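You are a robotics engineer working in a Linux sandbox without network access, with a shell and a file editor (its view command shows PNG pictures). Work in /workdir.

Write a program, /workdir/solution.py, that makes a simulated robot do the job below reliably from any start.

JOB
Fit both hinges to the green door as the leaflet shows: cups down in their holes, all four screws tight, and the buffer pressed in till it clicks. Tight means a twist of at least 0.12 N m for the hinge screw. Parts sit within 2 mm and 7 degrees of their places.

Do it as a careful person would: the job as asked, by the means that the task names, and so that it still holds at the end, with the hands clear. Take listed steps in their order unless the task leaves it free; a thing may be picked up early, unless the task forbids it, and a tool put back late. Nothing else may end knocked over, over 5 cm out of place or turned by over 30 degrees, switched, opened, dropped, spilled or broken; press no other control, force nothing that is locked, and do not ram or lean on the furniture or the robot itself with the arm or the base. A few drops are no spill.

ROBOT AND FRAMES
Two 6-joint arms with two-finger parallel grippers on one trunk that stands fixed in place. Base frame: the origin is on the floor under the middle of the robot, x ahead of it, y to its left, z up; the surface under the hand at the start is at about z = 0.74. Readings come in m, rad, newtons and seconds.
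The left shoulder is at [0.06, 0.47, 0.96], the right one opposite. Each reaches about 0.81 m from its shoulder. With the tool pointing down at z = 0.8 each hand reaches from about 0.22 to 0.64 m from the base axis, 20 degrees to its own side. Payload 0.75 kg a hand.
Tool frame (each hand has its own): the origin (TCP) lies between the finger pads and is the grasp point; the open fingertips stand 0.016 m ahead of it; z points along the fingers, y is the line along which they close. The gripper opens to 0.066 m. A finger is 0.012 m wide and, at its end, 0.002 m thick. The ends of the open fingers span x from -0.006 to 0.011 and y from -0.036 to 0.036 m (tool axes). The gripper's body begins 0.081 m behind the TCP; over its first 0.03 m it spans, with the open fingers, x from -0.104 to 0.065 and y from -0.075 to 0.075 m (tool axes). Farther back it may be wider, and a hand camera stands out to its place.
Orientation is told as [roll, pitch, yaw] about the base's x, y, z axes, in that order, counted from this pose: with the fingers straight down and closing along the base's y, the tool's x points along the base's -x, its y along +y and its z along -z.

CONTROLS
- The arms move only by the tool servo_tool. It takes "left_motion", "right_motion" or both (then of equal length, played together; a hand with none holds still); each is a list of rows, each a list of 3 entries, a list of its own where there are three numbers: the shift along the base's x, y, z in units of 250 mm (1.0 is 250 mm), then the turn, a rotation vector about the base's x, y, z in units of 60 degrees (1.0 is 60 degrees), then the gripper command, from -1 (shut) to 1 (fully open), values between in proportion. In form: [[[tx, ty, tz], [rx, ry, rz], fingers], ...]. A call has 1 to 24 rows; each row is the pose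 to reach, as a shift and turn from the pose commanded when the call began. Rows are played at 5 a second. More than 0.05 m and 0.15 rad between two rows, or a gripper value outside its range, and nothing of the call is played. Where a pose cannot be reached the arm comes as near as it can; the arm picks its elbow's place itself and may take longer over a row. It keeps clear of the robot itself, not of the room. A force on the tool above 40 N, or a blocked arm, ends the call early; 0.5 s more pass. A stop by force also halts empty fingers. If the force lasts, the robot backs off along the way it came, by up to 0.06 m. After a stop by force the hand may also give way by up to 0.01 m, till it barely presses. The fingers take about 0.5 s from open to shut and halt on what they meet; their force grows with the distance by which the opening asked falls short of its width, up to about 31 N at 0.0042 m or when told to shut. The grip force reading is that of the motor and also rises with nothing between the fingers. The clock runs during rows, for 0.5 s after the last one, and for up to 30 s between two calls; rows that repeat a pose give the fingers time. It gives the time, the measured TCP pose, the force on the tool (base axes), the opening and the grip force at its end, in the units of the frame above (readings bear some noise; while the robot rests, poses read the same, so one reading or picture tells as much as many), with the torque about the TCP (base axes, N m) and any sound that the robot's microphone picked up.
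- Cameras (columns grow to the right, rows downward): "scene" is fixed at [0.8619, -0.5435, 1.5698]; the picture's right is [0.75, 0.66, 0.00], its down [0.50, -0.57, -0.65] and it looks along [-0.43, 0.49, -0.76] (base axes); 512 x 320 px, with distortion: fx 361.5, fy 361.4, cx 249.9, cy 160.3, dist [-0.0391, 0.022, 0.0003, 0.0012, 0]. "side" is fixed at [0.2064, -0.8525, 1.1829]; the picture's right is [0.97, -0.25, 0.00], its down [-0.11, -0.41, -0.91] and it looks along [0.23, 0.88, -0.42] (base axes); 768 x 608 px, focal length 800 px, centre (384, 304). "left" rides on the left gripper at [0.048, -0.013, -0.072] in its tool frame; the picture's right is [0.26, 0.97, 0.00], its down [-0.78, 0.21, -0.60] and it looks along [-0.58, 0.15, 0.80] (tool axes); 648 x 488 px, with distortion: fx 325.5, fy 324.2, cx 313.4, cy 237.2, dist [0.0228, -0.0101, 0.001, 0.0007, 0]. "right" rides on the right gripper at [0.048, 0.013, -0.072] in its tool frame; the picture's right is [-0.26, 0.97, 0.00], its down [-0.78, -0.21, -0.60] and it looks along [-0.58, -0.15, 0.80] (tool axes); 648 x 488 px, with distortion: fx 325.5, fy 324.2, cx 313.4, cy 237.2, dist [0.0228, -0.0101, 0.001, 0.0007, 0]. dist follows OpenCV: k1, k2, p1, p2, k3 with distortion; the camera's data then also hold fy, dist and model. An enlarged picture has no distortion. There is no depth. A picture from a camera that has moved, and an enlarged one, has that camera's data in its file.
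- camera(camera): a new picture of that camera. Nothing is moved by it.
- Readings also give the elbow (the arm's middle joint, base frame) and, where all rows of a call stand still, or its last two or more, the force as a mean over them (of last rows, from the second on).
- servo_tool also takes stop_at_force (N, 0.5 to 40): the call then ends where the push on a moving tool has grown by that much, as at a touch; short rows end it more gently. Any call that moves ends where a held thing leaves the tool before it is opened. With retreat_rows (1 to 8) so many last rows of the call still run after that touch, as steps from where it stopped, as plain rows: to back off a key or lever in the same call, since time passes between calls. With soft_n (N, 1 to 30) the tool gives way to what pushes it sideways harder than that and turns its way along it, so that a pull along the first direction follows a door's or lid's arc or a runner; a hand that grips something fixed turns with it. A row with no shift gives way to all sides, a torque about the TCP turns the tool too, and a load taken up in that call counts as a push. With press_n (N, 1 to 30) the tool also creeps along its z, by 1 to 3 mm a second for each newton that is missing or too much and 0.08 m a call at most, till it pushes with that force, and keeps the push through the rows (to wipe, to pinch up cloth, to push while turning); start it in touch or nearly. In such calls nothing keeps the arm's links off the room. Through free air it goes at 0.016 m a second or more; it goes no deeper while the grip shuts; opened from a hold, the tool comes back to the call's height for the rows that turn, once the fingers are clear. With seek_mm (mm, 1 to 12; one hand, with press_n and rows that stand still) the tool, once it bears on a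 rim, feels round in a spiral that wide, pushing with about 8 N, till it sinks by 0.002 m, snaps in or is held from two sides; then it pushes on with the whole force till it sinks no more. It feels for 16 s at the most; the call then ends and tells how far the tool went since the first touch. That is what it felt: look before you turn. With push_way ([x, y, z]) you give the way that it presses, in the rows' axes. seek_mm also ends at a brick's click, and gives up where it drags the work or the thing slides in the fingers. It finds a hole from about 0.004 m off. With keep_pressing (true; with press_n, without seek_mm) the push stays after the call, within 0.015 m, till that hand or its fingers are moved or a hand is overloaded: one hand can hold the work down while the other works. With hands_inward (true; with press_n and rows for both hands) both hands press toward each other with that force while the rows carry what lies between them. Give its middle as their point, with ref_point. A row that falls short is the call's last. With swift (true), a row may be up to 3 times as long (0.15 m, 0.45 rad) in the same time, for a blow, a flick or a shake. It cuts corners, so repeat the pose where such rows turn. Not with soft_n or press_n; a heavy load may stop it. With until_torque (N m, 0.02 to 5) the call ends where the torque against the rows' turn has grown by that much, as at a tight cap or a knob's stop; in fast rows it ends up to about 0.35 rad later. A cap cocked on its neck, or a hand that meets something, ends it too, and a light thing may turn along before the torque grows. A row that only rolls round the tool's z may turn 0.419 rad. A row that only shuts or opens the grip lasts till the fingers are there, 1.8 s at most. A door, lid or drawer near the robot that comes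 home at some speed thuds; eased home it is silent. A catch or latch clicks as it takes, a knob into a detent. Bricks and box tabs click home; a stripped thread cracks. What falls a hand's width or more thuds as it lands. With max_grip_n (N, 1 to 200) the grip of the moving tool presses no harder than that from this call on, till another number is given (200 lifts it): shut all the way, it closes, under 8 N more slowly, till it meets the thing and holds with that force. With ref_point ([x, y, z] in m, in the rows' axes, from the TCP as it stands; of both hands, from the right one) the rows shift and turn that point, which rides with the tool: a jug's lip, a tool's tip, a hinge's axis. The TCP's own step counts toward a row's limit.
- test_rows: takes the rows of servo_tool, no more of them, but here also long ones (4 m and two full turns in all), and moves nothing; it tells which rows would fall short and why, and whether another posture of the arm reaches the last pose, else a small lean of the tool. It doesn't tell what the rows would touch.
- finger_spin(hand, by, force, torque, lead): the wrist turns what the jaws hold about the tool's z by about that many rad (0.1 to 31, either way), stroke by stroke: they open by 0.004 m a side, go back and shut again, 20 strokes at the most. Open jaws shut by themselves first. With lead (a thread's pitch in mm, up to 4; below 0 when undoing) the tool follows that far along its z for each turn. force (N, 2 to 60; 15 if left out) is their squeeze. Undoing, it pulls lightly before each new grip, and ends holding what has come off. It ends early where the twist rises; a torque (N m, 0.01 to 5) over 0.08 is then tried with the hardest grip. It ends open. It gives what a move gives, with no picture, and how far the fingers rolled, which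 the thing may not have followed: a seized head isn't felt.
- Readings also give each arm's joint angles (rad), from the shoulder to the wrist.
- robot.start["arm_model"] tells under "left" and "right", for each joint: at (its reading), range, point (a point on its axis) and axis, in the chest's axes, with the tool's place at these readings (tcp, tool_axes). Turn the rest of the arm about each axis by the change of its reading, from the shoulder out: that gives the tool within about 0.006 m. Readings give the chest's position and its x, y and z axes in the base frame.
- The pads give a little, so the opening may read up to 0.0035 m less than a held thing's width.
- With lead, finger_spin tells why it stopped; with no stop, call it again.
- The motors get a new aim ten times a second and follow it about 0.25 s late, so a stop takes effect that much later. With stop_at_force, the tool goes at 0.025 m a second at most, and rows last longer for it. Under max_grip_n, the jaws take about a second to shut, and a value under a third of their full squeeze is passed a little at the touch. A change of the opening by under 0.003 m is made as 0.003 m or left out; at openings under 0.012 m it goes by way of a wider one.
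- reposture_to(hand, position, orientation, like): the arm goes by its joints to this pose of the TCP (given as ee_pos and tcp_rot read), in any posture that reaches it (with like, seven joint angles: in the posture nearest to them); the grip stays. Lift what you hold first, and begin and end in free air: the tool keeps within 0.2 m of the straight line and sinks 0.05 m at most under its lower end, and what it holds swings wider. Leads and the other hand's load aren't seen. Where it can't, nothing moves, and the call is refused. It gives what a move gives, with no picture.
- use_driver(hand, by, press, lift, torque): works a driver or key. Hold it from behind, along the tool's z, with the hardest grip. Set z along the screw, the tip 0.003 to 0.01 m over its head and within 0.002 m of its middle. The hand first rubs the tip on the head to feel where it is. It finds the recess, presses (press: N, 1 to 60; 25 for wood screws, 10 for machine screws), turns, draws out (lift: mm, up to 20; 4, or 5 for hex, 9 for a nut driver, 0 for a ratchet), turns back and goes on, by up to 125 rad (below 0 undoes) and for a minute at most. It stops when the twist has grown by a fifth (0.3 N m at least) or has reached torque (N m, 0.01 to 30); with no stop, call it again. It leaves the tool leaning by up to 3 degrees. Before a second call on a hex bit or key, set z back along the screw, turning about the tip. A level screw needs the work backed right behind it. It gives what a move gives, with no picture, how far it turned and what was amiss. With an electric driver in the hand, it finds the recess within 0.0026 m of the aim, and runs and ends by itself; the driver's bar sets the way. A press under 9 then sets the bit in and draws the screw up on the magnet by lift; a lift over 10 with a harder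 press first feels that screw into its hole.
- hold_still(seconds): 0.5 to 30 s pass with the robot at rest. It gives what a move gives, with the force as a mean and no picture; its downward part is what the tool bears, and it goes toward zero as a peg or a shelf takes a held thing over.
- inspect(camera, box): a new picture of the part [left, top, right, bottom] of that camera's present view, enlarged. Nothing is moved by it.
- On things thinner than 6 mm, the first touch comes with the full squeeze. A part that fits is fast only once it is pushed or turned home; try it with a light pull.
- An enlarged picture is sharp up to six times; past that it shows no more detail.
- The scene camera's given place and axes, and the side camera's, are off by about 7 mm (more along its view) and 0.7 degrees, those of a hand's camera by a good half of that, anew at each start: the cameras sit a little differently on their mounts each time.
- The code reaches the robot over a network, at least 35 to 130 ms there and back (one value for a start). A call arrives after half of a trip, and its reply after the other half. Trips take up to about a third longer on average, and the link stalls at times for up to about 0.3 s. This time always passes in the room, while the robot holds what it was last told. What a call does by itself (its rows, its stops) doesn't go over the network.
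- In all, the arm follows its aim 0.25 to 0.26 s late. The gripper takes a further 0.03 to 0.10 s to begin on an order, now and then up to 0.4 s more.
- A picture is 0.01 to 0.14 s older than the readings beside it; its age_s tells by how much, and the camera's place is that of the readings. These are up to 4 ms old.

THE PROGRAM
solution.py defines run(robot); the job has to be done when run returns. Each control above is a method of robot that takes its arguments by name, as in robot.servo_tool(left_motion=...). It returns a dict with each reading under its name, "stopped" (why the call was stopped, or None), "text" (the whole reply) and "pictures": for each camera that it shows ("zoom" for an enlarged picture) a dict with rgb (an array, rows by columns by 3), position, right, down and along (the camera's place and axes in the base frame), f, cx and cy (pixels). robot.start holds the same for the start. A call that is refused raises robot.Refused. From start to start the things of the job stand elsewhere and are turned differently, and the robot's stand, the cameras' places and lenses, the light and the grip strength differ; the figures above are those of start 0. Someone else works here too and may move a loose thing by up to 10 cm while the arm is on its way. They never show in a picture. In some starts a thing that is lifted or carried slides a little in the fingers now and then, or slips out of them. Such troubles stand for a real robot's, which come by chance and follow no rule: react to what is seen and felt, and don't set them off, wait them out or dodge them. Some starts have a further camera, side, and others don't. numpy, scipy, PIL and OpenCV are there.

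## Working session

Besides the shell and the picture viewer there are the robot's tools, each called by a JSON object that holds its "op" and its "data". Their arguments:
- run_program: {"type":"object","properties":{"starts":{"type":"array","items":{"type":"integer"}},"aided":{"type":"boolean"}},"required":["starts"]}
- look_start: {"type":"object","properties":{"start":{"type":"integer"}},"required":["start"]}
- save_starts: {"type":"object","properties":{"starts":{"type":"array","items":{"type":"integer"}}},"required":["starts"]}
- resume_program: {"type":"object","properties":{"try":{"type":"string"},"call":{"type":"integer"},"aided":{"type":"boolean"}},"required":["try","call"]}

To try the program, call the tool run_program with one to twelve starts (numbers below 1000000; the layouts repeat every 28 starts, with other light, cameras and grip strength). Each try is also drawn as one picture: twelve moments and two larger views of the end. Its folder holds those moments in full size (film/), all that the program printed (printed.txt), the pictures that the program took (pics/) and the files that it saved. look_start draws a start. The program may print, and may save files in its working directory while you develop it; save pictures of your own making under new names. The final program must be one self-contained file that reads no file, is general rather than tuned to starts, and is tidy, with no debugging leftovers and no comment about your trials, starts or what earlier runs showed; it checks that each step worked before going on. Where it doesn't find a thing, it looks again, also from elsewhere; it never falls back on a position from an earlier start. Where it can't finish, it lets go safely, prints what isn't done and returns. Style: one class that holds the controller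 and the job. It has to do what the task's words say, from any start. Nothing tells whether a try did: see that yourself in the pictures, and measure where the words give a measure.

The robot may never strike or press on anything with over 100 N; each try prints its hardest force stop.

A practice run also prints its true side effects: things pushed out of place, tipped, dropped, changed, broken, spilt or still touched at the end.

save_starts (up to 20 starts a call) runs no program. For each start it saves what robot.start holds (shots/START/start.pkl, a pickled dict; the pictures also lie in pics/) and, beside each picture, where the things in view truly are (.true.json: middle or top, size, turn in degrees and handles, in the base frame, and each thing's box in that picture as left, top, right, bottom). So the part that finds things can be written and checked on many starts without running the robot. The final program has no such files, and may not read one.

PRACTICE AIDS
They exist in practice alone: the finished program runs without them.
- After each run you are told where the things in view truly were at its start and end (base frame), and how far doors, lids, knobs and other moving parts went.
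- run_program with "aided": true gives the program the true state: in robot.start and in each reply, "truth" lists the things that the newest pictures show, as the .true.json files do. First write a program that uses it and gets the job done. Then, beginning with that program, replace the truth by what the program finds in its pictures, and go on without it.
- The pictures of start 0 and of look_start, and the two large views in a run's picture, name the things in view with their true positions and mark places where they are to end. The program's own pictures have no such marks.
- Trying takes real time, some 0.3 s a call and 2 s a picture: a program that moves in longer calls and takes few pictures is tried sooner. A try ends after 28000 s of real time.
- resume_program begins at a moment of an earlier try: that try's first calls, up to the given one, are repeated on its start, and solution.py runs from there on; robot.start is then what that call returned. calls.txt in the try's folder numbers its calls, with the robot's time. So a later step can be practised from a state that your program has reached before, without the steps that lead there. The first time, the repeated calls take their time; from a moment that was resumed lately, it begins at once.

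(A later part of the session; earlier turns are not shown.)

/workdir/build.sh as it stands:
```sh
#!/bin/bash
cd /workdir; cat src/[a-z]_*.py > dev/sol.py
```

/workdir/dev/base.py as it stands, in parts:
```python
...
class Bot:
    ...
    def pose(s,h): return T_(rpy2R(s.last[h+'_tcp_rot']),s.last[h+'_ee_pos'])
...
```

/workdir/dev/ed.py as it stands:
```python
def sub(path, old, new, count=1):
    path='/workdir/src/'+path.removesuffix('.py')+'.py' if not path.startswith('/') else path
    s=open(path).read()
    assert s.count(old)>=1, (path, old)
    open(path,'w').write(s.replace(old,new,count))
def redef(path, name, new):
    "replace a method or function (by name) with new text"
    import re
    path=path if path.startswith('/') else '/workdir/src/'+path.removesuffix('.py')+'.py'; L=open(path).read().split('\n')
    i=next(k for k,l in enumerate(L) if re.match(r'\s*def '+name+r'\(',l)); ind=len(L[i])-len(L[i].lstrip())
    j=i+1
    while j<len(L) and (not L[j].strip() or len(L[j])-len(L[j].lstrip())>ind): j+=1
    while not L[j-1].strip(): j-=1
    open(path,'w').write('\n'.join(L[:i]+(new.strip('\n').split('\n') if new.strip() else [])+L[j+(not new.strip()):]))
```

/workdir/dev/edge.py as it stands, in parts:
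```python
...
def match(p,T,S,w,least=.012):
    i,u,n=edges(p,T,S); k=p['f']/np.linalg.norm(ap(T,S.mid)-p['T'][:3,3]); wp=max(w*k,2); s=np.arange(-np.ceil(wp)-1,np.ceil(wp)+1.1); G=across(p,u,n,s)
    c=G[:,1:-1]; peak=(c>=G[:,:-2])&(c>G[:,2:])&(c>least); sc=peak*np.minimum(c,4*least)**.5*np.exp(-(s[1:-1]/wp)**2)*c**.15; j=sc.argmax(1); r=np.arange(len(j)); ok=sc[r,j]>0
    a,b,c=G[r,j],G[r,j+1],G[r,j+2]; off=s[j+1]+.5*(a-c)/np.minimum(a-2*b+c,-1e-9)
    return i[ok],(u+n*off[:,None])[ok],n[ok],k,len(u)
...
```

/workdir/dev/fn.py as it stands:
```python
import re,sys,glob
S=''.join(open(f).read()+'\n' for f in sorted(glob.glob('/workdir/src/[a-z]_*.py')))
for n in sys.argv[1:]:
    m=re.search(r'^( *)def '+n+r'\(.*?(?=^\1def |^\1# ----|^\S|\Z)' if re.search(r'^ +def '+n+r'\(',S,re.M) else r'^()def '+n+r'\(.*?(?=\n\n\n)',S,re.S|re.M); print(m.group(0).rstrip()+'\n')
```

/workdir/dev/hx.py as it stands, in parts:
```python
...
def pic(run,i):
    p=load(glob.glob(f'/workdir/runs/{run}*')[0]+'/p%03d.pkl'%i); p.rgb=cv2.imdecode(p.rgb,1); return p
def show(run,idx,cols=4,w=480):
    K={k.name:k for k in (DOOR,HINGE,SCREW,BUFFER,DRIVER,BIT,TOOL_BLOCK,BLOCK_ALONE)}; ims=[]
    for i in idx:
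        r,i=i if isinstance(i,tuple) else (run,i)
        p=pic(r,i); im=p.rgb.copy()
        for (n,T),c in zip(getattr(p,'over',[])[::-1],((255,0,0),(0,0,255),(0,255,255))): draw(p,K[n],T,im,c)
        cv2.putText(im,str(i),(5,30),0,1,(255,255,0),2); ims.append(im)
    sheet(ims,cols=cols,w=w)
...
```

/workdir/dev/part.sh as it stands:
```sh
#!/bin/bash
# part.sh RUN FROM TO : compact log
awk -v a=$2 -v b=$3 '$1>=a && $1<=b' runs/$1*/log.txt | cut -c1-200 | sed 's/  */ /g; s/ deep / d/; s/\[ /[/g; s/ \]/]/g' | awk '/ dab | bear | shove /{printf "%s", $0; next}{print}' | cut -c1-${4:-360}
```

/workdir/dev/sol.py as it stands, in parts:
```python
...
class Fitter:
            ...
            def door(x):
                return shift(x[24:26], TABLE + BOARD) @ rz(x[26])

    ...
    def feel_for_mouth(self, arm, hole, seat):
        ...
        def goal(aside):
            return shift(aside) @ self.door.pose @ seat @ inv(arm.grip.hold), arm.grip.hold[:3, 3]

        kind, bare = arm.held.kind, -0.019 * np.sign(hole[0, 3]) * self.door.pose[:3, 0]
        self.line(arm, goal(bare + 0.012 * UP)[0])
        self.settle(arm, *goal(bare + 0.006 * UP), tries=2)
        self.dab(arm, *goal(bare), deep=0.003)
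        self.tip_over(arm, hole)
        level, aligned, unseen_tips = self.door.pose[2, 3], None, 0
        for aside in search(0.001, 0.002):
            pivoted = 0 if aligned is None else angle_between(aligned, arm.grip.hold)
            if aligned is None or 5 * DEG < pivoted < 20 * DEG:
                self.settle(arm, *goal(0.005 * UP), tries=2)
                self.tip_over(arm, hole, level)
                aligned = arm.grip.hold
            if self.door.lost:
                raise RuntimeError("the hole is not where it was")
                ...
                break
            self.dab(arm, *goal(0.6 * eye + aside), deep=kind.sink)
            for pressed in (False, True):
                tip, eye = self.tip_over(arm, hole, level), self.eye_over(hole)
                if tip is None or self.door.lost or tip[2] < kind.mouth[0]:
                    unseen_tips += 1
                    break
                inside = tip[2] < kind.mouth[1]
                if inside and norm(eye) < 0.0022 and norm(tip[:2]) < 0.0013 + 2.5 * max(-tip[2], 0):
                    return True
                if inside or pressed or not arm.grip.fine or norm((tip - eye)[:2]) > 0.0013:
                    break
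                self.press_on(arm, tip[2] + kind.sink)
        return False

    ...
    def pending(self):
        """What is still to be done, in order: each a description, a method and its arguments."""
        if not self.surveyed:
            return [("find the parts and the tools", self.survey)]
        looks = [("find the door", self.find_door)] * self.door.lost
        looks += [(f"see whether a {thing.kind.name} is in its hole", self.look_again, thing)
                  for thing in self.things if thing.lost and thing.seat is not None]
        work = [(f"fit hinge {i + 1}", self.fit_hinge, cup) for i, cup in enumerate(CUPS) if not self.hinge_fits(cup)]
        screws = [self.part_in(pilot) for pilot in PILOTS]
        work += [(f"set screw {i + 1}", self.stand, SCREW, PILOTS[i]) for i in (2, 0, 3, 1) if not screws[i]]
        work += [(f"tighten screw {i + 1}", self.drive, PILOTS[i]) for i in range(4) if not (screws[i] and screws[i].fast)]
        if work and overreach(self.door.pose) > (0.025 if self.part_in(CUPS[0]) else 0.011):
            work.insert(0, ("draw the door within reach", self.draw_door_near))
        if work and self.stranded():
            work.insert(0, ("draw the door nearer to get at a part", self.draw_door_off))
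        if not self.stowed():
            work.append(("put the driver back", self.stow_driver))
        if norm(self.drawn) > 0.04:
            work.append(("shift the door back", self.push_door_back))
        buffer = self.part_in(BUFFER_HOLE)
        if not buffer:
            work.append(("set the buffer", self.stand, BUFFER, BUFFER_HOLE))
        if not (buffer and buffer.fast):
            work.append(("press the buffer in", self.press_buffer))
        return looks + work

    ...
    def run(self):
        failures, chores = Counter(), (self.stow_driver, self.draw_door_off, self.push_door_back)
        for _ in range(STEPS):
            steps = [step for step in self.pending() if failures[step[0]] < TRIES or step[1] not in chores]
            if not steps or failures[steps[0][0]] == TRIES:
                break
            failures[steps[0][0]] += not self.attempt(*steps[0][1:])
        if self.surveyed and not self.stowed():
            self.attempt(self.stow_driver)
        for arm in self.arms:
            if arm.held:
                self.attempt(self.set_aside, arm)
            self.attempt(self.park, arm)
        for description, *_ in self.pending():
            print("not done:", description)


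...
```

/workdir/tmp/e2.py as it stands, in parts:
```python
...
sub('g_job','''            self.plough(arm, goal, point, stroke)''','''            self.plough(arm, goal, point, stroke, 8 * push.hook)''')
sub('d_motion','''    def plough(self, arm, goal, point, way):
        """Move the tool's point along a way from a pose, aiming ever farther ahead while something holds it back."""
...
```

```bash
cd /workdir && dev/part.sh 060_start122 276 375 200
```

```text
279 door True 0.98 [460.8 100.5] 0.14 pic 65
279 seated True 0.74 [0.1 -0.5 0.6] [0.4 1.1 -0.1] [([0.564, 0.218, 0.789], -89.0, 0), ([0.566, -0.012, 0.789], -87.0, 0), ([0.455, 0.102, 0.749], -90.0, 0)]
279 STEP set screw 3 stand t=616 real=591
279 grip screw left fine z [0.53 0. -0.85] x [-0.8 0. -0.5] q [0.3 0.8 1.3 0.7 1.5 0.8]
282 refine screw True 0.75 moved 6 axis 1 spin -0 pic 66
284 dab [-0.8 -0.2 -2.4] d0 285 dab [-0.9 0.6 -0.6] d0 286 dab [1.5 -0.5 2.1] d0.002 287 dab [0.8 -0.4 2.2] d0.002 288 shut w 9.6
290 hold True 0.71 w 9.6 [1.4 -1.6 -0.3] [-1.6 -0.3 1.8] pic 67
293 hold True 0.80 w 9.6 [1.3 -2.6 -0.1] [-1.6 -0.3 1.8] pic 68
294 door True 0.61 [463.7 101.7] -0.08 hinge 0.6 [1.0, 0.0] pic 69
296 dab [-0.8 -2. -0.6] d0 297 dab [1.9 0.4 -0.4] d0 298 dab [1.5 0.7 0.4] d0.003 299 hold True 0.76 w 9.6 [1.6 -1.6 -0.4] [-1.8 -0.3 1.5] pic 70
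299 door False 0.00 [462.4 101.2] -0.08 hinge 0.6 [1.0, 0.0] pic 70
299 door False 0.00 [462.4 101.2] -0.08 hinge 0.6 [1.0, 0.0] pic 70
299 tip [-16.3 0.4 0.] ([0.537, 0.194, 0.767], 3)
300 dab [-0.4 -0.6 -1.] d0 301 dab [-0.7 -0.2 0.5] d0 302 hold True 0.71 w 9.6 [1.5 -1.6 -0.3] [-1.6 -0.3 1.7] pic 71
302 door True 0.63 [462.8 100.8] -0.08 hinge -0.3 [1.0, 0.0] pic 71
302 tip [-1.3 -0.1 5.4] ([0.552, 0.193, 0.772], 2)
303 dab [-0.3 0.3 -1.3] d0.0013 304 hold True 0.53 w 9.6 [1.1 -2.8 -0.3] [-1.7 -0.2 1.6] pic 72
304 door True 0.62 [461.9 100.7] -0.08 hinge -1.0 [1.0, 0.0] pic 72
304 tip [0.5 0.4 -1.2] ([0.553, 0.193, 0.766], 0)
308 door True 0.70 [462.3 101.6] -0.23 hinge -0.3 [1.0, 0.0] pic 73
308 stands True 0.93 [0.4 -0.2] [-0.1 -0.3 -0.4] ([0.553, 0.193, 0.766], 0) pic 73
308 STEP set screw 1 stand t=672 real=670
308 grip screw right fine z [0.73 0. -0.68] x [-0.7 0. -0.7] q [0.3 0.4 2.3 1.2 0.3 1.3]
314 refine screw True 0.81 moved 1 axis 0 spin 0 pic 74
316 dab [0. 0.1 0.6] d0 317 dab [0.2 -1.6 2.9] d0.002 318 dab [-1. 0.5 2.8] d0.002 319 FAIL the right arm was stopped: stopped in row 1 (right hand): the force on the tool passed its limit at 48 N (th
320 STEP set screw 1 stand t=702 real=691
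320 FAIL no grip brings the screw to its place | 
321 STEP set screw 1 stand t=706 real=698
321 grip screw right fine z [0.53 0. -0.85] x [-0.8 0. -0.5] q [0.1 0.4 2.6 1.7 0.7 0.3]
323 take_aim False
325 refine screw True 0.57 moved 3 axis 2 spin 0 pic 75
327 dab [-0.8 -0.3 1.1] d0 328 dab [-1.8 -0. -0.6] d0 329 dab [-0.4 0.2 0.9] d0.002 330 shut w 9.6
332 hold True 0.50 w 9.6 [-5. -1.2 2.3] [-1.7 0.3 -0.6] pic 76
336 hold True 0.72 w 9.9 [-3.2 -1.1 1.] [0.1 0.4 1.2] pic 77
337 door True 0.61 [463.1 101.4] -0.45 hinge 2.2 [3.0, 0.0] pic 78
339 dab [-2.6 -0.7 -3.3] d0 340 dab [1.4 1.1 1.6] d0 341 dab [1.8 -1.1 0.9] d0.003 342 hold True 0.63 w 9.9 [-3.5 -1. 1.3] [0.1 0.3 1.2] pic 79
342 door True 0.66 [461.2 101.] -0.45 hinge 2.9 [3.0, 0.0] pic 79
342 tip [-16. -0.3 0.] ([0.536, -0.037, 0.779], 95)
343 dab [0.9 0.3 1.6] d0 344 dab [-0.8 -2. 0.3] d0 345 hold True 0.58 w 9.9 [-3.5 -1.3 1.3] [0.1 0.2 1.1] pic 80
345 door True 0.60 [463.4 101.2] -1.12 hinge 2.9 [3.0, 0.0] pic 80
345 tip [-1.9 -0.8 4.9] ([0.551, -0.039, 0.784], 95)
346 dab [-0.2 0.2 1.6] d0.0013 347 hold True 0.63 w 9.9 [-3.7 -1.1 1.4] [0.1 0.2 1.2] pic 81
347 door True 0.61 [464.6 102.4] -1.56 hinge 2.6 [3.0, 0.0] pic 81
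347 tip [-0.1 -0.1 1.7] ([0.553, -0.038, 0.781], 95)
348 press_on 3.0
349 hold True 0.51 w 9.9 [-4.4 -3.9 2.] [0.3 0.1 -0.3] pic 82
349 door True 0.75 [463.6 102.5] -1.66 hinge 3.2 [2.0, 0.0] pic 82
349 tip [1. 0.1 0.2] ([0.553, -0.038, 0.778], 95)
353 door True 0.67 [464.9 103.2] -1.40 hinge 3.4 [2.0, 0.0] pic 83
353 stands True 0.54 [3. 0.2] [0.1 -0.4 -0.2] ([0.554, -0.037, 0.766], 0) pic 83
353 STEP set screw 4 stand t=767 real=785
353 grip screw right rough z [0.97 0. -0.23] x [-0.2 0. -1.] q [0.5 0.3 2.1 0. 0.7 1.1]
357 refine screw True 0.55 moved 0 axis 1 spin -0 pic 84
359 dab [0.1 0.1 -0.] d0 360 dab [-1.1 0.1 -2.6] d0.002 361 shut w 3.5
363 hold True 0.35 w 3.5 [0.5 24.7 -0.4] [-2.2 0.2 -1.6] ROUGH pic 85
366 hold True 0.40 w 3.5 [1. 24.5 -0.3] [-3.4 0.4 -1.7] ROUGH pic 86
368 dab [-0.2 -0.2 0.2] d0 369 dab [0.8 2.2 0.] d0.003 373 refine screw True 0.58 moved 4 axis 4 spin -1 pic 87
373 set down
373 grip screw right rough z [0.97 0. -0.23] x [-0.2 0. -1.] q [0.9 0.8 1.2 0. 1.2 0.6]
375 refine screw True 0.62 moved 1 axis 2 spin -1 pic 88
```

```bash
cd /workdir && python - <<'EOF'
import sys; sys.path.insert(0,'/workdir/dev')
from hx import *
show('060_start122',[74,75,76,77,79,82,83,84],4,400)
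for i in (74,75,76,77,83,84):
    p=pic('060_start122',i); print(i,[(t['centre'],t['tilt']) for t in p.truth if t['name']=='hinge screw'])
EOF
grep -a "^319" runs/060_start122/log.txt | cut -c1-400
```

```text
74 [([0.553, 0.193, 0.766], 0), ([0.322, -0.281, 0.744], 77), ([0.36, -0.315, 0.744], 77), ([0.422, -0.262, 0.744], 77)]
75 [([0.553, 0.193, 0.766], 0), ([0.322, -0.28, 0.744], 77), ([0.36, -0.315, 0.744], 77), ([0.321, -0.291, 0.748], 26)]
76 [([0.553, 0.193, 0.766], 0), ([0.323, -0.278, 0.768], 76), ([0.36, -0.315, 0.744], 77), ([0.32, -0.289, 0.773], 21)]
77 [([0.553, 0.193, 0.766], 0), ([0.551, -0.035, 0.796], 3), ([0.36, -0.315, 0.744], 77), ([0.549, -0.035, 0.809], 95)]
83 [([0.553, 0.193, 0.766], 0), ([0.554, -0.037, 0.766], 0), ([0.36, -0.315, 0.744], 77), ([0.553, -0.038, 0.777], 90)]
84 [([0.553, 0.193, 0.766], 0), ([0.554, -0.037, 0.766], 0), ([0.36, -0.315, 0.744], 77), ([0.553, -0.038, 0.777], 90)]
319 FAIL the right arm was stopped: stopped in row 1 (right hand): the force on the tool passed its limit at 48 N (the readings are from after the stop); the commanded pose is now the measured one | 
```

View /workdir/tmp/a.png

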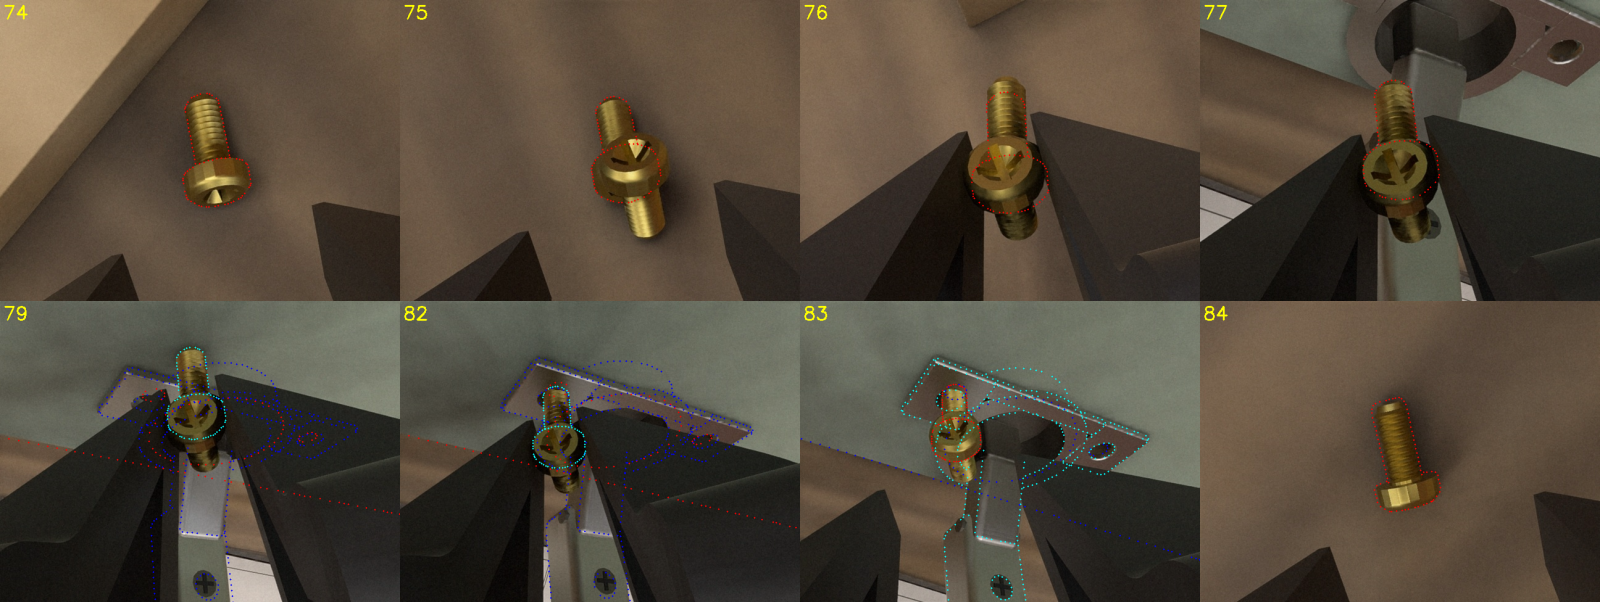

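```bash
cd /workdir && dev/part.sh 060_start102 417 503 420; echo; dev/part.sh 060_start157 428 544 420
```

```text
417 door True 0.65 [506.2 0.9] 0.39 hinge -0.7 [-2.0, 0.0] pic 95
417 stands True 0.83 [-0.1 0.] [-0.3 0.1 -0.5] ([0.604, -0.092, 0.766], 0) pic 95
417 STEP tighten screw 1 drive t=943 real=931
417 grip driver right fine z [1. 0. -0.09] x [0.1 0. 1.] q [0.2 0.6 1.9 2.7 0.9 0.2]
422 refine driver True 0.68 moved 2 axis 1 spin 4 pic 96
424 dab [1.1 -0.9 -3.2] d0 425 dab [-2. 0.8 1.4] d0 426 dab [0.7 -0.3 -0.2] d0.0 427 shut w 41.6
428 shove [-0.8 0.4 -1.8 -4.3 4.1 2.6]429 shove [-1.2 0.1 -2.7 -5.2 5.9 4.8]430 shove [-0.5 -0.3 -1.6 -1.9 2.4 1.4]431 shove [-0.7 1.5 0.1 -5.5 -2.4 6.4]432 shove [0.1 -0.1 0.9 0.7 -0.6 -1.9]433 shove [-0.8 0.9 -0.5 -0.3 0.3 4.5]435 hold True 0.72 w 41.6 [0.1 1.2 0.4] [-0.4 -0.1 0.8] pic 97
437 hold True 0.68 w 41.6 [0. 1.2 0.3] [-0.4 -0.2 0.7] pic 98
439 dab [-0.3 1.7 -5.6] d0 440 dab [-0.8 -0.3 0.6] d0 441 aim True bit 0.76 screw 0.69 [0.2 -0.5 18.4] pic 99
442 dab [1.1 -2.1 0.4] d0 443 dab [0.1 0.9 -0.5] d0 444 aim True bit 0.72 screw 0.67 [-0.1 0.2 8.6] pic 100
445 dab [-0.2 1. -1.3] d0.003 446 bear 14 sank 0.9 [-2.9 4.1 -2.1] F [3.5, 2.6, 3.1] 0.02447 bear 18 sank 1.9 [-2.6 0.5 -4.1] F [2.8, 2.9, 4.6] 0.04448 bear 22 sank 2.3 [-4.7 3. -6.4] F [1.9, 1.5, 7.7] 0.0449 bear 26 sank 4.5 [-4.5 2.4 -10.8] F [2.9, 1.3, 10.5] -0.02450 bear 30 sank 6.4 [-5.5 -0.9 -17.2] F [-0.5, 0.6, 14.4] 0.03451 bear 30 sank -0.3 [-6.1 3.7 -16.9] F [-1.6, 0.0, 16.5] -0.03452 bear 30 sank 0.1 [-6. 
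456 FAIL the screw has not gone down | 
457 STEP see whether a screw is in its hole look_again t=1016 real=1019
460 hold True 0.73 w 41.6 [-0.1 1.4 0.] [0.7 -0.1 0.5] pic 101
462 dab [0.3 -1.8 -2.3] d0 463 dab [2.3 1. -1.2] d0.003 467 refine driver True 0.74 moved 2 axis 0 spin -0 pic 102
467 set down
469 door True 0.66 [506.1 0.3] 0.44 hinge -0.6 [-2.0, 0.0] pic 103
469 stands True 0.83 [-0.5 -0.9] [-0.3 0.1 -10.3] ([0.603, -0.14, 0.756], 0) pic 103
469 STEP tighten screw 1 drive t=1037 real=1045
469 grip driver right fine z [1. 0. -0.09] x [0.1 0. 1.] q [0.7 0.5 1.6 -0.1 1. 0.8]
471 refine driver True 0.70 moved 1 axis 0 spin -0 pic 104
473 dab [-0.8 1.6 -1.] d0 474 dab [0.1 -1.9 0.] d0 475 dab [1.7 0.7 0.3] d0.0 476 dab [-1.6 0.1 -0.2] d0.0 477 dab [-0.5 -1.6 -0.4] d0.0 478 dab [0.8 -1.4 -1.6] d0.0 479 dab [-0.6 1.3 0.1] d0.0 480 shut w 41.6
482 hold True 0.76 w 41.6 [0.2 0.3 0.] [-1.6 -0.1 0.5] pic 105
485 hold True 0.80 w 41.6 [0. 0.4 0.] [-2.2 -0.1 0.9] pic 106
487 dab [-0.1 -1.4 -2.4] d0 488 dab [0.3 -0.1 -0.3] d0 489 aim True bit 0.73 screw 0.42 [1.3 -0.4 17.5] pic 107
490 dab [0.1 -0.2 -1.9] d0 491 dab [-1.4 -0. 0.4] d0 492 aim True bit 0.67 screw 0.51 [-1.5 -0.9 9.1] pic 108
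493 dab [0.2 2.1 -1.4] d0.003 494 dab [1.3 -3.3 -4.3] d0.003 495 dab [-1.3 1.8 -1.2] d0.003 496 dab [-0.2 1. -0.9] d0.003 497 bear 14 sank 1.8 [-0.5 3.8 -2.7] F [5.2, 2.3, 0.7] 0.02498 bear 18 sank 0.8 [-0.2 3.2 -3.5] F [4.6, 2.9, 4.5] 0.0499 bear 22 sank 1.2 [-0.3 2. -4.7] F [4.2, 1.5, 7.4] 0.2500 bear 26 sank 0.1 [-0.3 1.5 -4.8] F [1.5, 1.8, 11.1] 0.32 heard: click501 bear 0 sank -0.1 [-0.7 2.1 -3.5] F [2.1, 2.8, -
503 STEP tighten screw 2 drive t=1101 real=1118

429 hold True 0.78 w 41.6 [0.2 0.7 0.3] [-0.7 0.4 0.8] pic 107
431 hold True 0.76 w 41.6 [0.2 0.7 0.3] [-0.6 0.4 0.8] pic 108
433 dab [0.1 -0.5 -4.1] d0 434 dab [-0.2 -0.5 0.5] d0 435 aim True bit 0.81 screw 0.70 [0.6 1.8 18.] pic 109
436 dab [0.2 1.6 0.] d0 437 dab [-0.8 -1.7 -0.4] d0 438 aim True bit 0.86 screw 0.67 [-0.3 -2.4 8.2] pic 110
439 dab [1. -0.2 -2.5] d0.003 440 bear 14 sank 1.3 [-3.1 3.5 -3.9] F [3.0, 2.8, 2.3] -0.02441 bear 18 sank 2.1 [-4.1 2.8 -6.] F [1.0, 2.8, 3.9] 0.08442 bear 22 sank 3.2 [0.5 -2.6 -9.1] F [-2.0, -2.6, 10.1] -0.01443 bear 26 sank 5.8 [-4. 0.6 -14.9] F [2.1, 2.7, 11.0] 0.02444 bear 30 sank 4.8 [-6.6 3.5 -19.7] F [-1.7, 0.6, 15.4] 0.06445 bear 30 sank 0.1 [-4.6 6.2 -19.8] F [-0.3, 0.1, 16.4] -0.01446 bear 30 sank 0.4 [1.
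453 FAIL the screw has not gone down | 
454 STEP see whether a screw is in its hole look_again t=1065 real=1155
458 hold True 0.83 w 41.6 [0.1 8.8 -0.1] [-0.8 0.4 0.2] pic 111
460 hold True 0.84 w 41.6 [0.1 9. -0.1] [-1.2 0.4 0.5] pic 112
462 dab [-3.5 -3.2 -5.9] d0 463 dab [1.1 1.6 -0.3] d0.003 467 refine driver True 0.72 moved 2 axis 1 spin 1 pic 113
467 set down
469 door True 0.62 [520.7 46.4] 0.67 hinge -2.3 [0.0, 2.0] pic 114
469 stands True 0.91 [-0.1 -1.3] [-0.3 -0.1 -10.8] ([0.622, -0.087, 0.755], 0) pic 114
469 STEP tighten screw 1 drive t=1099 real=1191
469 grip driver right fine z [1. 0. -0.09] x [0.1 0. 1.] q [0.8 0.8 1.1 -0. 1.2 0.]
471 refine driver True 0.64 moved 4 axis 1 spin -1 pic 115
473 dab [-1.1 0.5 -1.3] d0 474 dab [0.6 -0.2 -0.4] d0 475 dab [-0.7 -1.2 0.] d0.0 476 dab [0.6 0.1 0.2] d0.0 477 shut w 41.6
479 hold True 0.83 w 41.6 [0.6 0.5 -0.1] [-0.4 0.4 0.9] pic 116
482 hold True 0.81 w 41.6 [0.6 0.2 -0.2] [-0.2 0.5 0.9] pic 117
484 dab [0.2 -0.8 -3.] d0 485 dab [-0.2 1. -0.3] d0 486 aim True bit 0.90 screw 0.53 [2.3 1.5 17.5] pic 118
487 dab [-0.5 0.2 -0.9] d0 488 dab [0. -0.9 0.2] d0 489 aim True bit 0.73 screw 0.62 [-0.7 -2.2 8.6] pic 119
490 dab [1.8 -0.6 0.5] d0.003 491 bear 14 sank 1.5 [2.1 -4.7 -0.9] F [0.5, -0.2, 4.9] 0.06492 bear 18 sank 0.2 [3.3 -7.4 -1.2] F [-0.2, 0.6, 7.9] -0.07493 bear 22 sank -0.1 [3.6 -8.9 -1.1] F [-2.2, -3.3, 10.5] -0.03494 bear 26 sank 0.4 [3.2 -8.9 -1.5] F [-1.2, -2.0, 14.1] 0.02495 bear 30 sank 0.6 [-0.2 -1.4 -2.1] F [-0.2, 0.5, 14.6] -0.01496 bear 30 sank 2.8 [-4.2 4.6 -4.9] F [0.8, 2.3, 14.5] -0.03497 bear 30 sank 0.
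502 FAIL the screw has not gone down | 
503 STEP see whether a screw is in its hole look_again t=1164 real=1265
506 hold True 0.82 w 41.6 [0.5 -3.2 -0.3] [-3.4 0.5 0.7] pic 120
508 hold True 0.82 w 41.6 [0.4 -3. -0.2] [-4.1 0.5 0.9] pic 121
510 dab [-1. -0.5 -3.] d0 511 dab [-0.2 -0.6 -0.6] d0.003 515 refine driver True 0.78 moved 2 axis 0 spin -0 pic 122
515 set down
517 door True 0.62 [520.8 46.2] 0.67 hinge -2.1 [0.0, 2.0] pic 123
517 stands True 0.83 [-1. -0.9] [-0.1 0.1 -11.4] ([0.622, -0.087, 0.755], 0) pic 123
517 STEP tighten screw 1 drive t=1189 real=1292
517 grip driver right fine z [1. 0. -0.09] x [0.1 0. 1.] q [0.7 0.7 1.3 0.1 1.2 -1.7]
519 refine driver True 0.77 moved 3 axis 0 spin -0 pic 124
521 dab [-0.3 -1.3 -1.7] d0 522 dab [-0.9 -0.1 -1.] d0 523 dab [0.1 2.1 -0.2] d0.0 524 dab [0.7 1.3 0.3] d0.0 525 dab [-0.2 -1. -1.3] d0.0 526 shut w 41.6
528 hold True 0.80 w 41.6 [0.4 0.4 0.2] [-1.9 0.5 -1.] pic 125
531 hold True 0.80 w 41.6 [0.4 0.4 0.1] [-1.9 0.5 -0.9] pic 126
533 dab [1. 0.1 -4.4] d0 534 dab [-1. -1.4 1.] d0 535 aim True bit 0.85 screw 0.50 [1.6 -0.5 18.8] pic 127
536 dab [-0.7 -0.3 0.8] d0 537 dab [-0.7 -0.4 -0.] d0 538 aim True bit 0.90 screw 0.66 [-0.1 -1.2 8.8] pic 128
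539 dab [1.1 1. -2.5] d0.003 540 bear 14 sank 1.4 [0.6 0.6 -4.] F [4.4, 2.8, 3.3] 0.2541 bear 18 sank 0.4 [0.5 0.6 -4.4] F [0.4, 0.7, 8.5] 0.32 heard: click542 bear 0 sank -0.5 [0.6 0.8 -3.8] F [0.3, 0.4, -3.0] 0.28543 pull -20 [9.5 7.1 26. 22.7 -46.3 1.2] F [2.2, 3.4, -5.3] [-0.01, 0.04, -0.02]
544 STEP tighten screw 2 drive t=1242 real=1350
```

```bash
cd /workdir && dev/part.sh 060_start72 40 192 200 | head -70; dev/part.sh 060_start72 372 490 260 | grep -v "^[0-9]* door True" | head -70
```

```text
 50 spot [687.5 -252.5]
 54 driver 0.69 block 0.93 driver d=[-0.6 7.1 -0.] axis 1.0 yaw 2.1 (tilt 0) block turn -2.0 pic 16
 75 examine screw [395. -505. 743.] False 0.24
 77 examine screw [620. -385. 743.] False 0.39
 79 examine screw [730. -450. 743.] False 0.00
 83 examine screw [605. 415. 743.] False 0.31
 86 examine screw [655. -505. 743.] False 0.21
 92 examine screw [930. -280. 743.] False 0.00
 98 examine screw [690. 0. 743.] False 0.13
102 examine screw [370. 480. 743.] False 0.27
109 examine screw [605. 315. 743.] False 0.13
113 examine screw [675. 70. 743.] False 0.14
115 FAIL a screw is not found | 
116 STEP find the parts and the tools g t=354 real=308
145 spot [687.5 -247.5]
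164 spot [687.5 -247.5]
168 driver 0.71 block 0.94 driver d=[-0.5 6.8 0.1] axis 1.2 yaw 2.0 (tilt 0) block turn -1.9 pic 56
188 examine buffer [675. 295. 744.] False 0.00
191 survey ['hinge block d=[-4. 0.9 -0.] axis 0.0 yaw 0.2 (tilt 0)', 'screw block d=[-1.6 4.3 0.] axis 0.0 yaw 0.5 (tilt 0)', 'hinge d=[-5.9 1.4 0.5] axis 0.0 yaw -0.1 (tilt 0)', 'hinge d=[-5.
191 STEP fit hinge 1 fit_hinge t=595 real=495
191 grip hinge left fine z [0.82 0. -0.57] x [0.6 0. 0.8] q [-0.3 0.9 1.1 1.1 1.1 1.3]
372 stands True 0.90 [-0.5 -0.5] [-0.2 -0.1 -0.4] ([0.604, -0.09, 0.766], 0) pic 100
372 STEP set screw 4 stand t=982 real=885
372 grip screw right rough z [0.97 0. -0.23] x [-0.2 0. -1.] q [0.7 0.4 1.9 -0. 0.8 1.5]
375 refine screw True 0.74 moved 1 axis 0 spin -0 pic 101
377 dab [0.6 2.1 -0.3] d0 378 dab [-1.1 -0.4 0.1] d0 379 dab [-0. -0.5 -2.4] d0.002 380 shut w 9.4
382 hold True 0.54 w 9.4 [0.8 0.4 -0.9] [-0.3 0.3 -2.2] ROUGH pic 102
385 hold True 0.58 w 9.4 [1.5 -0.5 -1.8] [-0.3 0.4 -2.1] ROUGH pic 103
387 dab [-0.8 1. -1.1] d0 388 dab [1.1 -1.8 -1.2] d0.003 392 refine screw True 0.65 moved 1 axis 1 spin 0 pic 104
392 set down
392 grip screw left fine z [0.53 0. -0.85] x [-0.8 0. -0.5] q [0.8 0.8 1.4 1.1 0.6 1.5]
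398 refine screw True 0.73 moved 2 axis 1 spin -0 pic 105
400 dab [-0.8 0.7 -1.5] d0 401 dab [0.3 0.2 0.5] d0 402 dab [2.6 -0.7 0.8] d0.002 403 dab [-0.9 -1. 0.6] d0.002 404 shut w 9.4
406 hold True 0.59 w 9.4 [2.8 -1.8 -1.5] [-0.5 -0.2 -0.6] pic 106
409 hold True 0.71 w 9.4 [3.2 -3. -1.8] [-0.4 -0.1 -0.5] pic 107
412 dab [-0.4 0.1 -1.6] d0 413 dab [0.6 0.9 -0.9] d0 414 dab [1.7 -2.1 0.8] d0.003 415 hold True 0.67 w 9.4 [3.1 -3.7 -1.8] [-0.3 -0.1 -0.3] pic 109
415 tip [-15.9 -2.5 0.] ([0.586, 0.188, 0.767], 4)
416 dab [-2.1 0.1 -0.6] d0 417 dab [1.3 -1.1 0.7] d0 418 hold True 0.56 w 9.4 [3.2 -4.2 -1.9] [-0.3 -0. -0.4] pic 110
418 tip [-0.2 -0.9 5.8] ([0.603, 0.189, 0.772], 4)
419 dab [-0.5 -1.8 1.6] d0.0013 420 hold True 0.61 w 9.4 [2.9 -3. -1.8] [-0.4 -0.1 -0.5] pic 111
420 tip [-1.7 -1.8 1.9] ([0.602, 0.188, 0.768], 5)
421 dab [2.5 2.6 1.9] d0.0013 422 hold True 0.62 w 9.4 [3.2 -3.4 -2.1] [-0.4 -0. -0.5] pic 112
422 tip [1.8 2.7 2.] ([0.605, 0.193, 0.769], 4)
423 dab [0.1 0.3 0.9] d0.0013 424 hold True 0.64 w 10.1 [3.2 -6.7 -2.4] [-1.3 0.1 -2.2] pic 113
424 tip [-0.6 1.3 3.1] ([0.605, 0.19, 0.768], 1)
425 dab [-0.9 -1.3 0.7] d0.0013 426 hold True 0.68 w 9.4 [-1. -5.3 -0.1] [-1.3 0.2 -2.] pic 114
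426 tip [-1.8 -1.5 1.1] ([0.604, 0.188, 0.767], 9)
427 dab [0.4 0.2 2.9] d0.0013 428 hold True 0.61 w 9.4 [-1.6 -5.8 0.3] [-1.3 0.3 -2.1] pic 115
428 tip [0.7 0.1 2.9] ([0.606, 0.19, 0.769], 5)
429 dab [-0. -0.4 2.5] d0 430 dab [-1.2 1.3 -0.9] d0 431 hold True 0.66 w 9.4 [-1.2 -5.9 0.2] [-1.3 0.2 -2.1] pic 116
431 tip [-1.6 1.1 4.2] ([0.604, 0.192, 0.77], 5)
432 dab [-0.4 -0.4 -0.1] d0.0013 433 hold True 0.57 w 9.4 [-0.7 -7.4 -0.] [-1.3 0.2 -2.2] pic 117
433 tip [-1.8 -0.1 0.3] ([0.604, 0.191, 0.766], 0)
434 dab [-1. 0.8 0.] d0.0013 435 hold True 0.51 w 9.4 [0.9 -8.9 -0.9] [-1.2 0.3 -2.3] pic 118
435 tip [-1.7 -0.2 0.1] ([0.604, 0.192, 0.766], 0)
436 dab [-0.2 1.5 0.] d0.0013 437 hold True 0.57 w 9.4 [2.5 -10.5 -1.8] [-1.1 0.4 -2.3] pic 119
437 tip [-1.7 -0.3 0.3] ([0.603, 0.193, 0.766], 0)
438 dab [-2.8 1.3 -4.6] d0 439 dab [-2.3 1. -4.5] d0 440 hold True 0.65 w 9.4 [4.3 -11.6 -2.7] [-1.1 0.4 -2.2] pic 120
440 tip [-1.9 -0.3 0.3] ([0.602, 0.194, 0.766], 0)
441 dab [0.9 1. 0.4] d0.0013 442 hold True 0.66 w 9.4 [6.5 -13. -3.9] [-0.9 0.5 -1.9] pic 121
442 tip [-1.6 0.1 0.3] ([0.603, 0.194, 0.766], 0)
443 dab [4.6 -4.2 6.3] d0.0013 444 hold True 0.72 w 9.4 [6.2 -14. -3.8] [-0.9 0.6 -2.] pic 122
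444 tip [4.8 -4.9 6.3] ([0.609, 0.189, 0.772], 2)
445 dab [1.9 -1.1 6.8] d0.0013 446 hold True 0.73 w 9.4 [6.1 -14.5 -3.8] [-0.9 0.6 -2.] pic 123
446 tip [2.7 -1. 6.8] ([0.607, 0.193, 0.772], 3)
447 dab [2.6 -1.3 8.3] d0.0013 448 hold True 0.72 w 9.4 [6.1 -14.8 -3.8] [-0.9 0.5 -1.9] pic 124
448 tip [2.9 -0.3 8.7] ([0.608, 0.194, 0.774], 3)
449 dab [0. 0. 4.7] d0.0013 450 hold True 0.67 w 9.4 [6.1 -14.6 -3.7] [-0.8 0.5 -1.9] pic 125
450 tip [-0.5 1.8 5.] ([0.604, 0.196, 0.771], 4)
451 dab [1.1 -2.1 8.4] d0.0013 452 hold True 0.75 w 9.4 [5.9 -15.2 -3.7] [-0.8 0.5 -1.9] pic 126
452 tip [-0.3 -0.2 8.7] ([0.604, 0.194, 0.774], 4)
453 press_on 10.0
454 hold True 0.66 w 9.4 [7.9 -16.7 -4.7] [-0.8 0.5 -1.9] pic 127
454 tip [-1.5 -0.6 -0.1] ([0.603, 0.194, 0.766], 0)
455 dab [-5.6 3.9 0.1] d0 456 dab [1.3 -0.6 2.5] d0 457 hold True 0.69 w 9.4 [7.3 -17.9 -4.6] [-0.7 0.6 -1.9] pic 128
457 tip [1.4 -4.7 7.5] ([0.606, 0.193, 0.773], 3)
458 dab [1.8 -0.7 2.6] d0.0013 459 hold True 0.68 w 9.4 [6.6 -19. -4.5] [-0.7 0.5 -1.8] pic 129
459 tip [3.9 1.7 2.4] ([0.603, 0.198, 0.769], 3)
460 dab [1.3 -0.7 1.6] d0.0013 461 hold True 0.71 w 9.4 [8.6 -19. -5.4] [-0.7 0.6 -2.] pic 130
461 tip [-1.6 -0.3 1.9] ([0.598, 0.196, 0.768], 1)
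462 dab [0.7 -2.3 2.8] d0.0013 463 hold True 0.66 w 9.4 [8.3 -19.2 -5.3] [-0.7 0.6 -2.] pic 131
463 tip [-1.1 -3. 3.] ([0.599, 0.193, 0.769], 3)
464 dab [1.3 -0.3 2.7] d0.0013 465 hold True 0.69 w 9.4 [8.5 -19.1 -5.4] [-0.7 0.6 -2.] pic 132
465 tip [-0.6 -2.1 2.9] ([0.599, 0.194, 0.769], 3)
466 dab [1.4 -0. 2.5] d0.0013 467 hold True 0.68 w 9.4 [8. -19.6 -5.3] [-0.7 0.5 -2.] pic 133
467 tip [0.8 -2. 2.6] ([0.601, 0.194, 0.769], 3)
468 dab [-1.3 0.9 2.5] d0.0013 469 hold True 0.71 w 9.4 [8.4 -19.5 -5.5] [-0.7 0.6 -2.] pic 134
469 tip [-0.7 -0.4 2.4] ([0.599, 0.196, 0.769], 3)
470 press_on 3.7
471 hold True 0.67 w 9.4 [8.1 -19.7 -5.4] [-0.7 0.6 -2.] pic 135
471 tip [-0.1 -0.9 2.7] ([0.6, 0.195, 0.769], 3)
```

```bash
cd /workdir && cat > dev/t7.py <<'EOF'
import re,glob,sys
import numpy as np
rows=[]
for f in sorted(sum([glob.glob(f'runs/{r}*/log.txt') for r in sys.argv[1:]],[])):
    L=open(f,errors='ignore').read().split('\n'); seq=[]
    for l in L:
        m=re.match(r'\s*(\d+) tip \[([^\]]*)\] \(\[([^\]]*)\], (\d+)\)',l)
        if m:
            t=np.array(m[2].split(),float); c=[float(x) for x in m[3].split(',')]
            if abs(t[0])<10: seq.append((int(m[1]),t,c[2],int(m[4])))
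        elif ' stands ' in l or 'FAIL' in l or 'STEP' in l:
            if seq:
                caps=[s for s in seq if s[2]==.766 and s[3]==0]
                ok=' stands ' in l
                if len(caps)>1 or caps and (not ok or caps[-1] is not seq[-1]):
                    print(f.split('/')[1],'OK' if ok else 'FAIL',' '.join('%d:%s%s'%(s[0],s[1].round(1).tolist(),'*' if s[2]==.766 and s[3]==0 else '') for s in seq[max(0,seq.index(caps[0])-1 if 0 else [id(x) for x in seq].index(id(caps[0]))):][:6]))
                rows.append((len(seq),ok))
            seq=[]
print(len(rows),np.mean([r[1] for r in rows]))
EOF
python dev/t7.py 054 055 056 057 058 059 060 | cut -c1-250; grep -n "mouth" src/b_shapes.py
```

```text
054_start49 OK 292:[3.5, 0.2, -0.8]* 294:[2.9, 0.0, -0.6]* 296:[3.4, 0.3, -0.8]* 298:[2.6, -0.0, -0.4]* 301:[5.2, 3.9, 3.6] 303:[0.2, 2.0, 0.9]
055_start52 OK 668:[2.6, 0.2, -0.4]* 670:[5.5, 0.4, -0.2]* 672:[-1.3, -1.2, 1.8] 675:[-3.5, -1.9, 4.3] 677:[-1.4, -0.3, -0.3]*
057_start62 FAIL 502:[-5.5, 1.6, -0.2]* 504:[-1.8, -1.8, 1.5] 506:[-4.6, -0.3, 1.4] 508:[-4.5, -0.3, 1.5] 510:[-2.7, -0.6, 1.7]
059_start74 OK 633:[-0.6, -1.3, 0.1]* 635:[-0.2, -0.4, -0.5]*
059_start97 FAIL 597:[3.3, 0.6, -1.2]* 600:[-3.5, -1.0, 1.7]
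060_start122 FAIL 1274:[-7.4, 0.9, 0.8]*
060_start157 OK 392:[-2.3, -0.3, 0.0]* 394:[-2.1, -0.2, -0.1]* 396:[-2.5, -0.4, -0.0]* 398:[-2.3, -0.4, -0.2]* 401:[-2.6, -0.2, -0.1]* 403:[-2.6, -0.3, -0.1]*
060_start72 FAIL 433:[-1.8, -0.1, 0.3]* 435:[-1.7, -0.2, 0.1]* 437:[-1.7, -0.3, 0.3]* 440:[-1.9, -0.3, 0.3]* 442:[-1.6, 0.1, 0.3]* 444:[4.8, -4.9, 6.3]
060_start90 FAIL 270:[4.6, 4.4, -0.5]*
150 0.82
150:    leanings=[np.eye(4)], mouth=(-0.0028, 0.0007), sink=0.0013, wobble=0.2, reach=0.6, least=0.45, lift=0.025, back=0.035,
158:    leanings=[np.eye(4)], mouth=(-0.012, -0.0018), sink=0.004, wobble=0.2, reach=0.6, least=0.45, lift=0.025, back=0.035,
```

```bash
cd /workdir && dev/part.sh 060_start157 386 409 260; python dev/fn.py dab press_on settle
```

```text
386 dab [0.8 -0.5 1.1] d0 387 dab [-0.3 2.4 -0.1] d0.003 388 hold True 0.68 w 9.7 [2.9 -3.2 -3.] [-0.2 0.4 1.8] pic 96
388 door True 0.67 [509.2 44.9] -1.17 hinge -3.5 [-3.0, 0.0] pic 96
388 tip [-19.7 3.1 -0.] ([0.587, -0.041, 0.767], 3)
389 dab [0.3 -0.5 -0.4] d0 390 hold True 0.61 w 9.7 [3. -3.3 -3.3] [-0.2 0.5 1.8] pic 97
390 door True 0.56 [509.6 44.7] -1.17 hinge -3.2 [-3.0, 0.0] pic 97
390 tip [-0.2 -0.9 4.4] ([0.607, -0.044, 0.771], 5)
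391 dab [0.1 0.6 -0.2] d0.0013 392 hold True 0.49 w 9.7 [2.1 -3.2 -2.4] [0.8 0.5 0.2] pic 98
392 door True 0.62 [511.5 44.6] -1.17 hinge -2.0 [-3.0, 0.0] pic 98
392 tip [-2.3 -0.3 0.] ([0.609, -0.043, 0.766], 0)
393 dab [-1. -0.5 0.2] d0.0013 394 hold True 0.52 w 9.7 [1. -3.2 -1.3] [0.8 0.5 0.2] pic 99
394 door True 0.69 [513.4 44.4] -1.17 hinge -2.1 [-3.0, 0.0] pic 99
394 tip [-2.1 -0.2 -0.1] ([0.611, -0.043, 0.766], 0)
395 dab [-0.4 0.6 0.3] d0.0013 396 hold True 0.53 w 9.7 [-0.1 -2.1 -0.4] [0.7 0.5 0.1] pic 100
396 door True 0.64 [515.6 45.1] -1.17 hinge -1.9 [-2.0, 0.0] pic 100
396 tip [-2.5 -0.4 -0.] ([0.613, -0.043, 0.766], 0)
397 dab [-1.2 0.8 0.5] d0.0013 398 hold True 0.54 w 9.7 [-0.9 -1.5 0.2] [0.8 0.5 0.1] pic 101
398 door True 0.67 [517. 46.2] -1.17 hinge -1.3 [-2.0, 0.0] pic 101
398 tip [-2.3 -0.4 -0.2] ([0.614, -0.042, 0.766], 0)
399 dab [-3.4 -1.6 -4.5] d0 400 dab [-2. -0.6 -4.5] d0 401 hold True 0.58 w 9.7 [-1.2 -0.2 -0.] [0.4 0.7 1.] pic 102
401 door True 0.59 [518.3 45.8] -1.17 hinge -1.3 [-2.0, 0.0] pic 102
401 tip [-2.6 -0.2 -0.1] ([0.615, -0.042, 0.766], 0)
402 dab [-0.6 2.2 0.2] d0.0013 403 hold True 0.57 w 9.5 [-1.3 1.2 -0.4] [0.5 0.7 1.] pic 103
403 door True 0.60 [521.7 47.4] -1.17 hinge -0.3 [-1.0, 1.0] pic 103
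403 tip [-2.6 -0.3 -0.1] ([0.618, -0.041, 0.766], 0)
404 dab [-0.1 1.6 0.2] d0.0013 405 hold True 0.58 w 9.5 [-0.8 2.5 -1.2] [0. 0.7 1.8] pic 104
405 door True 0.59 [525.2 49.4] -1.17 hinge 0.3 [-1.0, 2.0] pic 104
405 tip [-1.9 -0.1 -0.3] ([0.621, -0.039, 0.766], 0)
409 door True 0.72 [519.5 47.2] 0.45 hinge -1.4 [-1.0, 2.0] pic 105
409 stands True 0.74 [0.3 -0.9] [-0.1 -0.1 -0.5] ([0.621, -0.039, 0.766], 0) pic 105
409 STEP tighten screw 1 drive t=979 real=1052
409 grip driver right fine z [1. 0. -0.09] x [0.1 0. 1.] q [0.2 0.5 2.2 2.7 1. 0.2]
    def dab(self, arm, goal, point, way=-UP, deep=0.0, gain=0.6):
        """Draw straight back a little and come at a pose afresh, then aim deeper if told to.

        Every joint arrives from the same side each time, so that its friction repeats, and
        the arm's trim learns from the miss.  Returns by how much the tool's point missed.
        """
        joints = nearest(arm.side, goal, self.joints(arm))
        weights = np.repeat([1, 0.05], 3)
        jac = jacobian(arm.side, joints, point) * weights[:, None]
        cure = np.linalg.solve(jac.T @ jac + 0.012 ** 2 * np.eye(6), jac.T) * weights
        ahead = cure[:, :3] @ way
        arm.sense = np.where(ahead + 0.2 * arm.sense > -0.15, 1, -1)
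        lag = arm.sense * self.friction(arm, joints)
        aim = self.motor_aim(arm, joints) + lag
        clear = self.last_aim(arm) - 0.008 * ahead - 2 * lag * (abs(ahead) > 0.15)
        back = aim - 0.005 * ahead - 2 * lag - 0.003 * arm.sense
        depths = np.r_[-0.004, -0.002, np.linspace(0, deep, 1 + int(np.ceil(deep / 0.003)))]
        self.play(arm, [clear, clear, back, back] + [aim + ahead * depth for depth in depths])
        arm.stroke = aim + ahead * deep, ahead
        error = offset(self.tool(arm), goal, point)
        miss = -error[:3]
        if deep:
            error[:3] -= way * (error[:3] @ way)
        arm.trim = arm.trim + gain * cure @ error
        return miss

    def press_on(self, arm, depth):
        """Go on from the end of the last dab, every joint in the sense that it had."""
        aim, ahead = arm.stroke
        self.play(arm, [aim + ahead * depth * part for part in (0.5, 1, 1)])

    def settle(self, arm, goal, point, way=-UP, tries=3):
        """Learn the arm's trim for a pose in free air; returns whether the arm gets there."""
        for gain in (1, 0.7, 0.5, 0.4)[:tries]:
            miss = norm(self.dab(arm, goal, point, way, gain=gain))
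            if miss < 0.8 * MM:
                break
        return miss < 5 * MM
```

```bash
cd /workdir && python dev/fn.py __init__ && cat > tmp/e1.py <<'EOF'
import sys; sys.path.insert(0,'/workdir/dev')
from ed import *
sub('g_job','level, aligned, unseen_tips = self.door.pose[2, 3], None, 0','level, aligned, caught, unseen_tips = self.door.pose[2, 3], None, UP, 0')
sub('g_job','''                if inside and norm(eye) < 0.0022 and norm(tip[:2]) < 0.0013 + 2.5 * max(-tip[2], 0):
                    return True
''','''                leeway = 0.003 if norm(tip - caught) < 0.0007 else 0.0013 + 2.5 * max(-tip[2], 0)
                if inside and norm(eye) < 0.0022 and norm(tip[:2]) < leeway:
                    return True
                caught = tip if inside else UP            # a tip that the next dab leaves in the same place is held there
''')
sub('g_job','''        work += [(f"set screw {i + 1}", self.stand, SCREW, PILOTS[i]) for i in (2, 0, 3, 1) if not screws[i]]
        work += [(f"tighten screw {i + 1}", self.drive, PILOTS[i]) for i in range(4) if not (screws[i] and screws[i].fast)]
''','''        steps = [(f"set screw {i + 1}", self.stand, SCREW, PILOTS[i]) for i in (2, 0, 3, 1) if not screws[i]]
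        steps += [(f"tighten screw {i + 1}", self.drive, PILOTS[i]) for i in range(4) if screws[i] and not screws[i].fast]
        work += sorted(steps, key=lambda step: self.failures[step[0]] >= TRIES / 2)
''')
sub('g_job','''        failures, chores = Counter(), (self.stow_driver''','''        failures, chores = self.failures, (self.stow_driver''')
EOF
python tmp/e1.py
```

```text
    def __init__(self, robot):
        self.robot, self.readings = robot, dict(robot.start)
        self.rng = np.random.default_rng(0)
        self.table = self.door = self.driver = self.block = self.unseen = None
        self.things, self.drawn = [], np.zeros(3)
        self.surveyed, self.heard = False, set()
        self.arms = [Record(name=name, side=side, bias=np.zeros(6), mount=np.eye(4), trim=np.zeros(6), sense=0,
                            opening=OPEN, held=None, grip=None, stroke=None, parked=False, jolted=False, views=[], tint=None,
                            lens=robot.start["pictures"][name]) for name, side in SIDES.items()]
        for arm in self.arms:
            arm.command = forward(arm.side, self.motor_aim(arm, self.joints(arm)))
```

```bash
cd /workdir && python - <<'EOF'
import sys; sys.path.insert(0,'/workdir/dev')
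from ed import *
sub('d_motion','self.surveyed, self.heard = False, set()','self.surveyed, self.heard, self.failures = False, set(), Counter()')
EOF
./build.sh && python -c "
import sys; sys.path.insert(0,'dev'); import hx"
```

```text
(no output)
```

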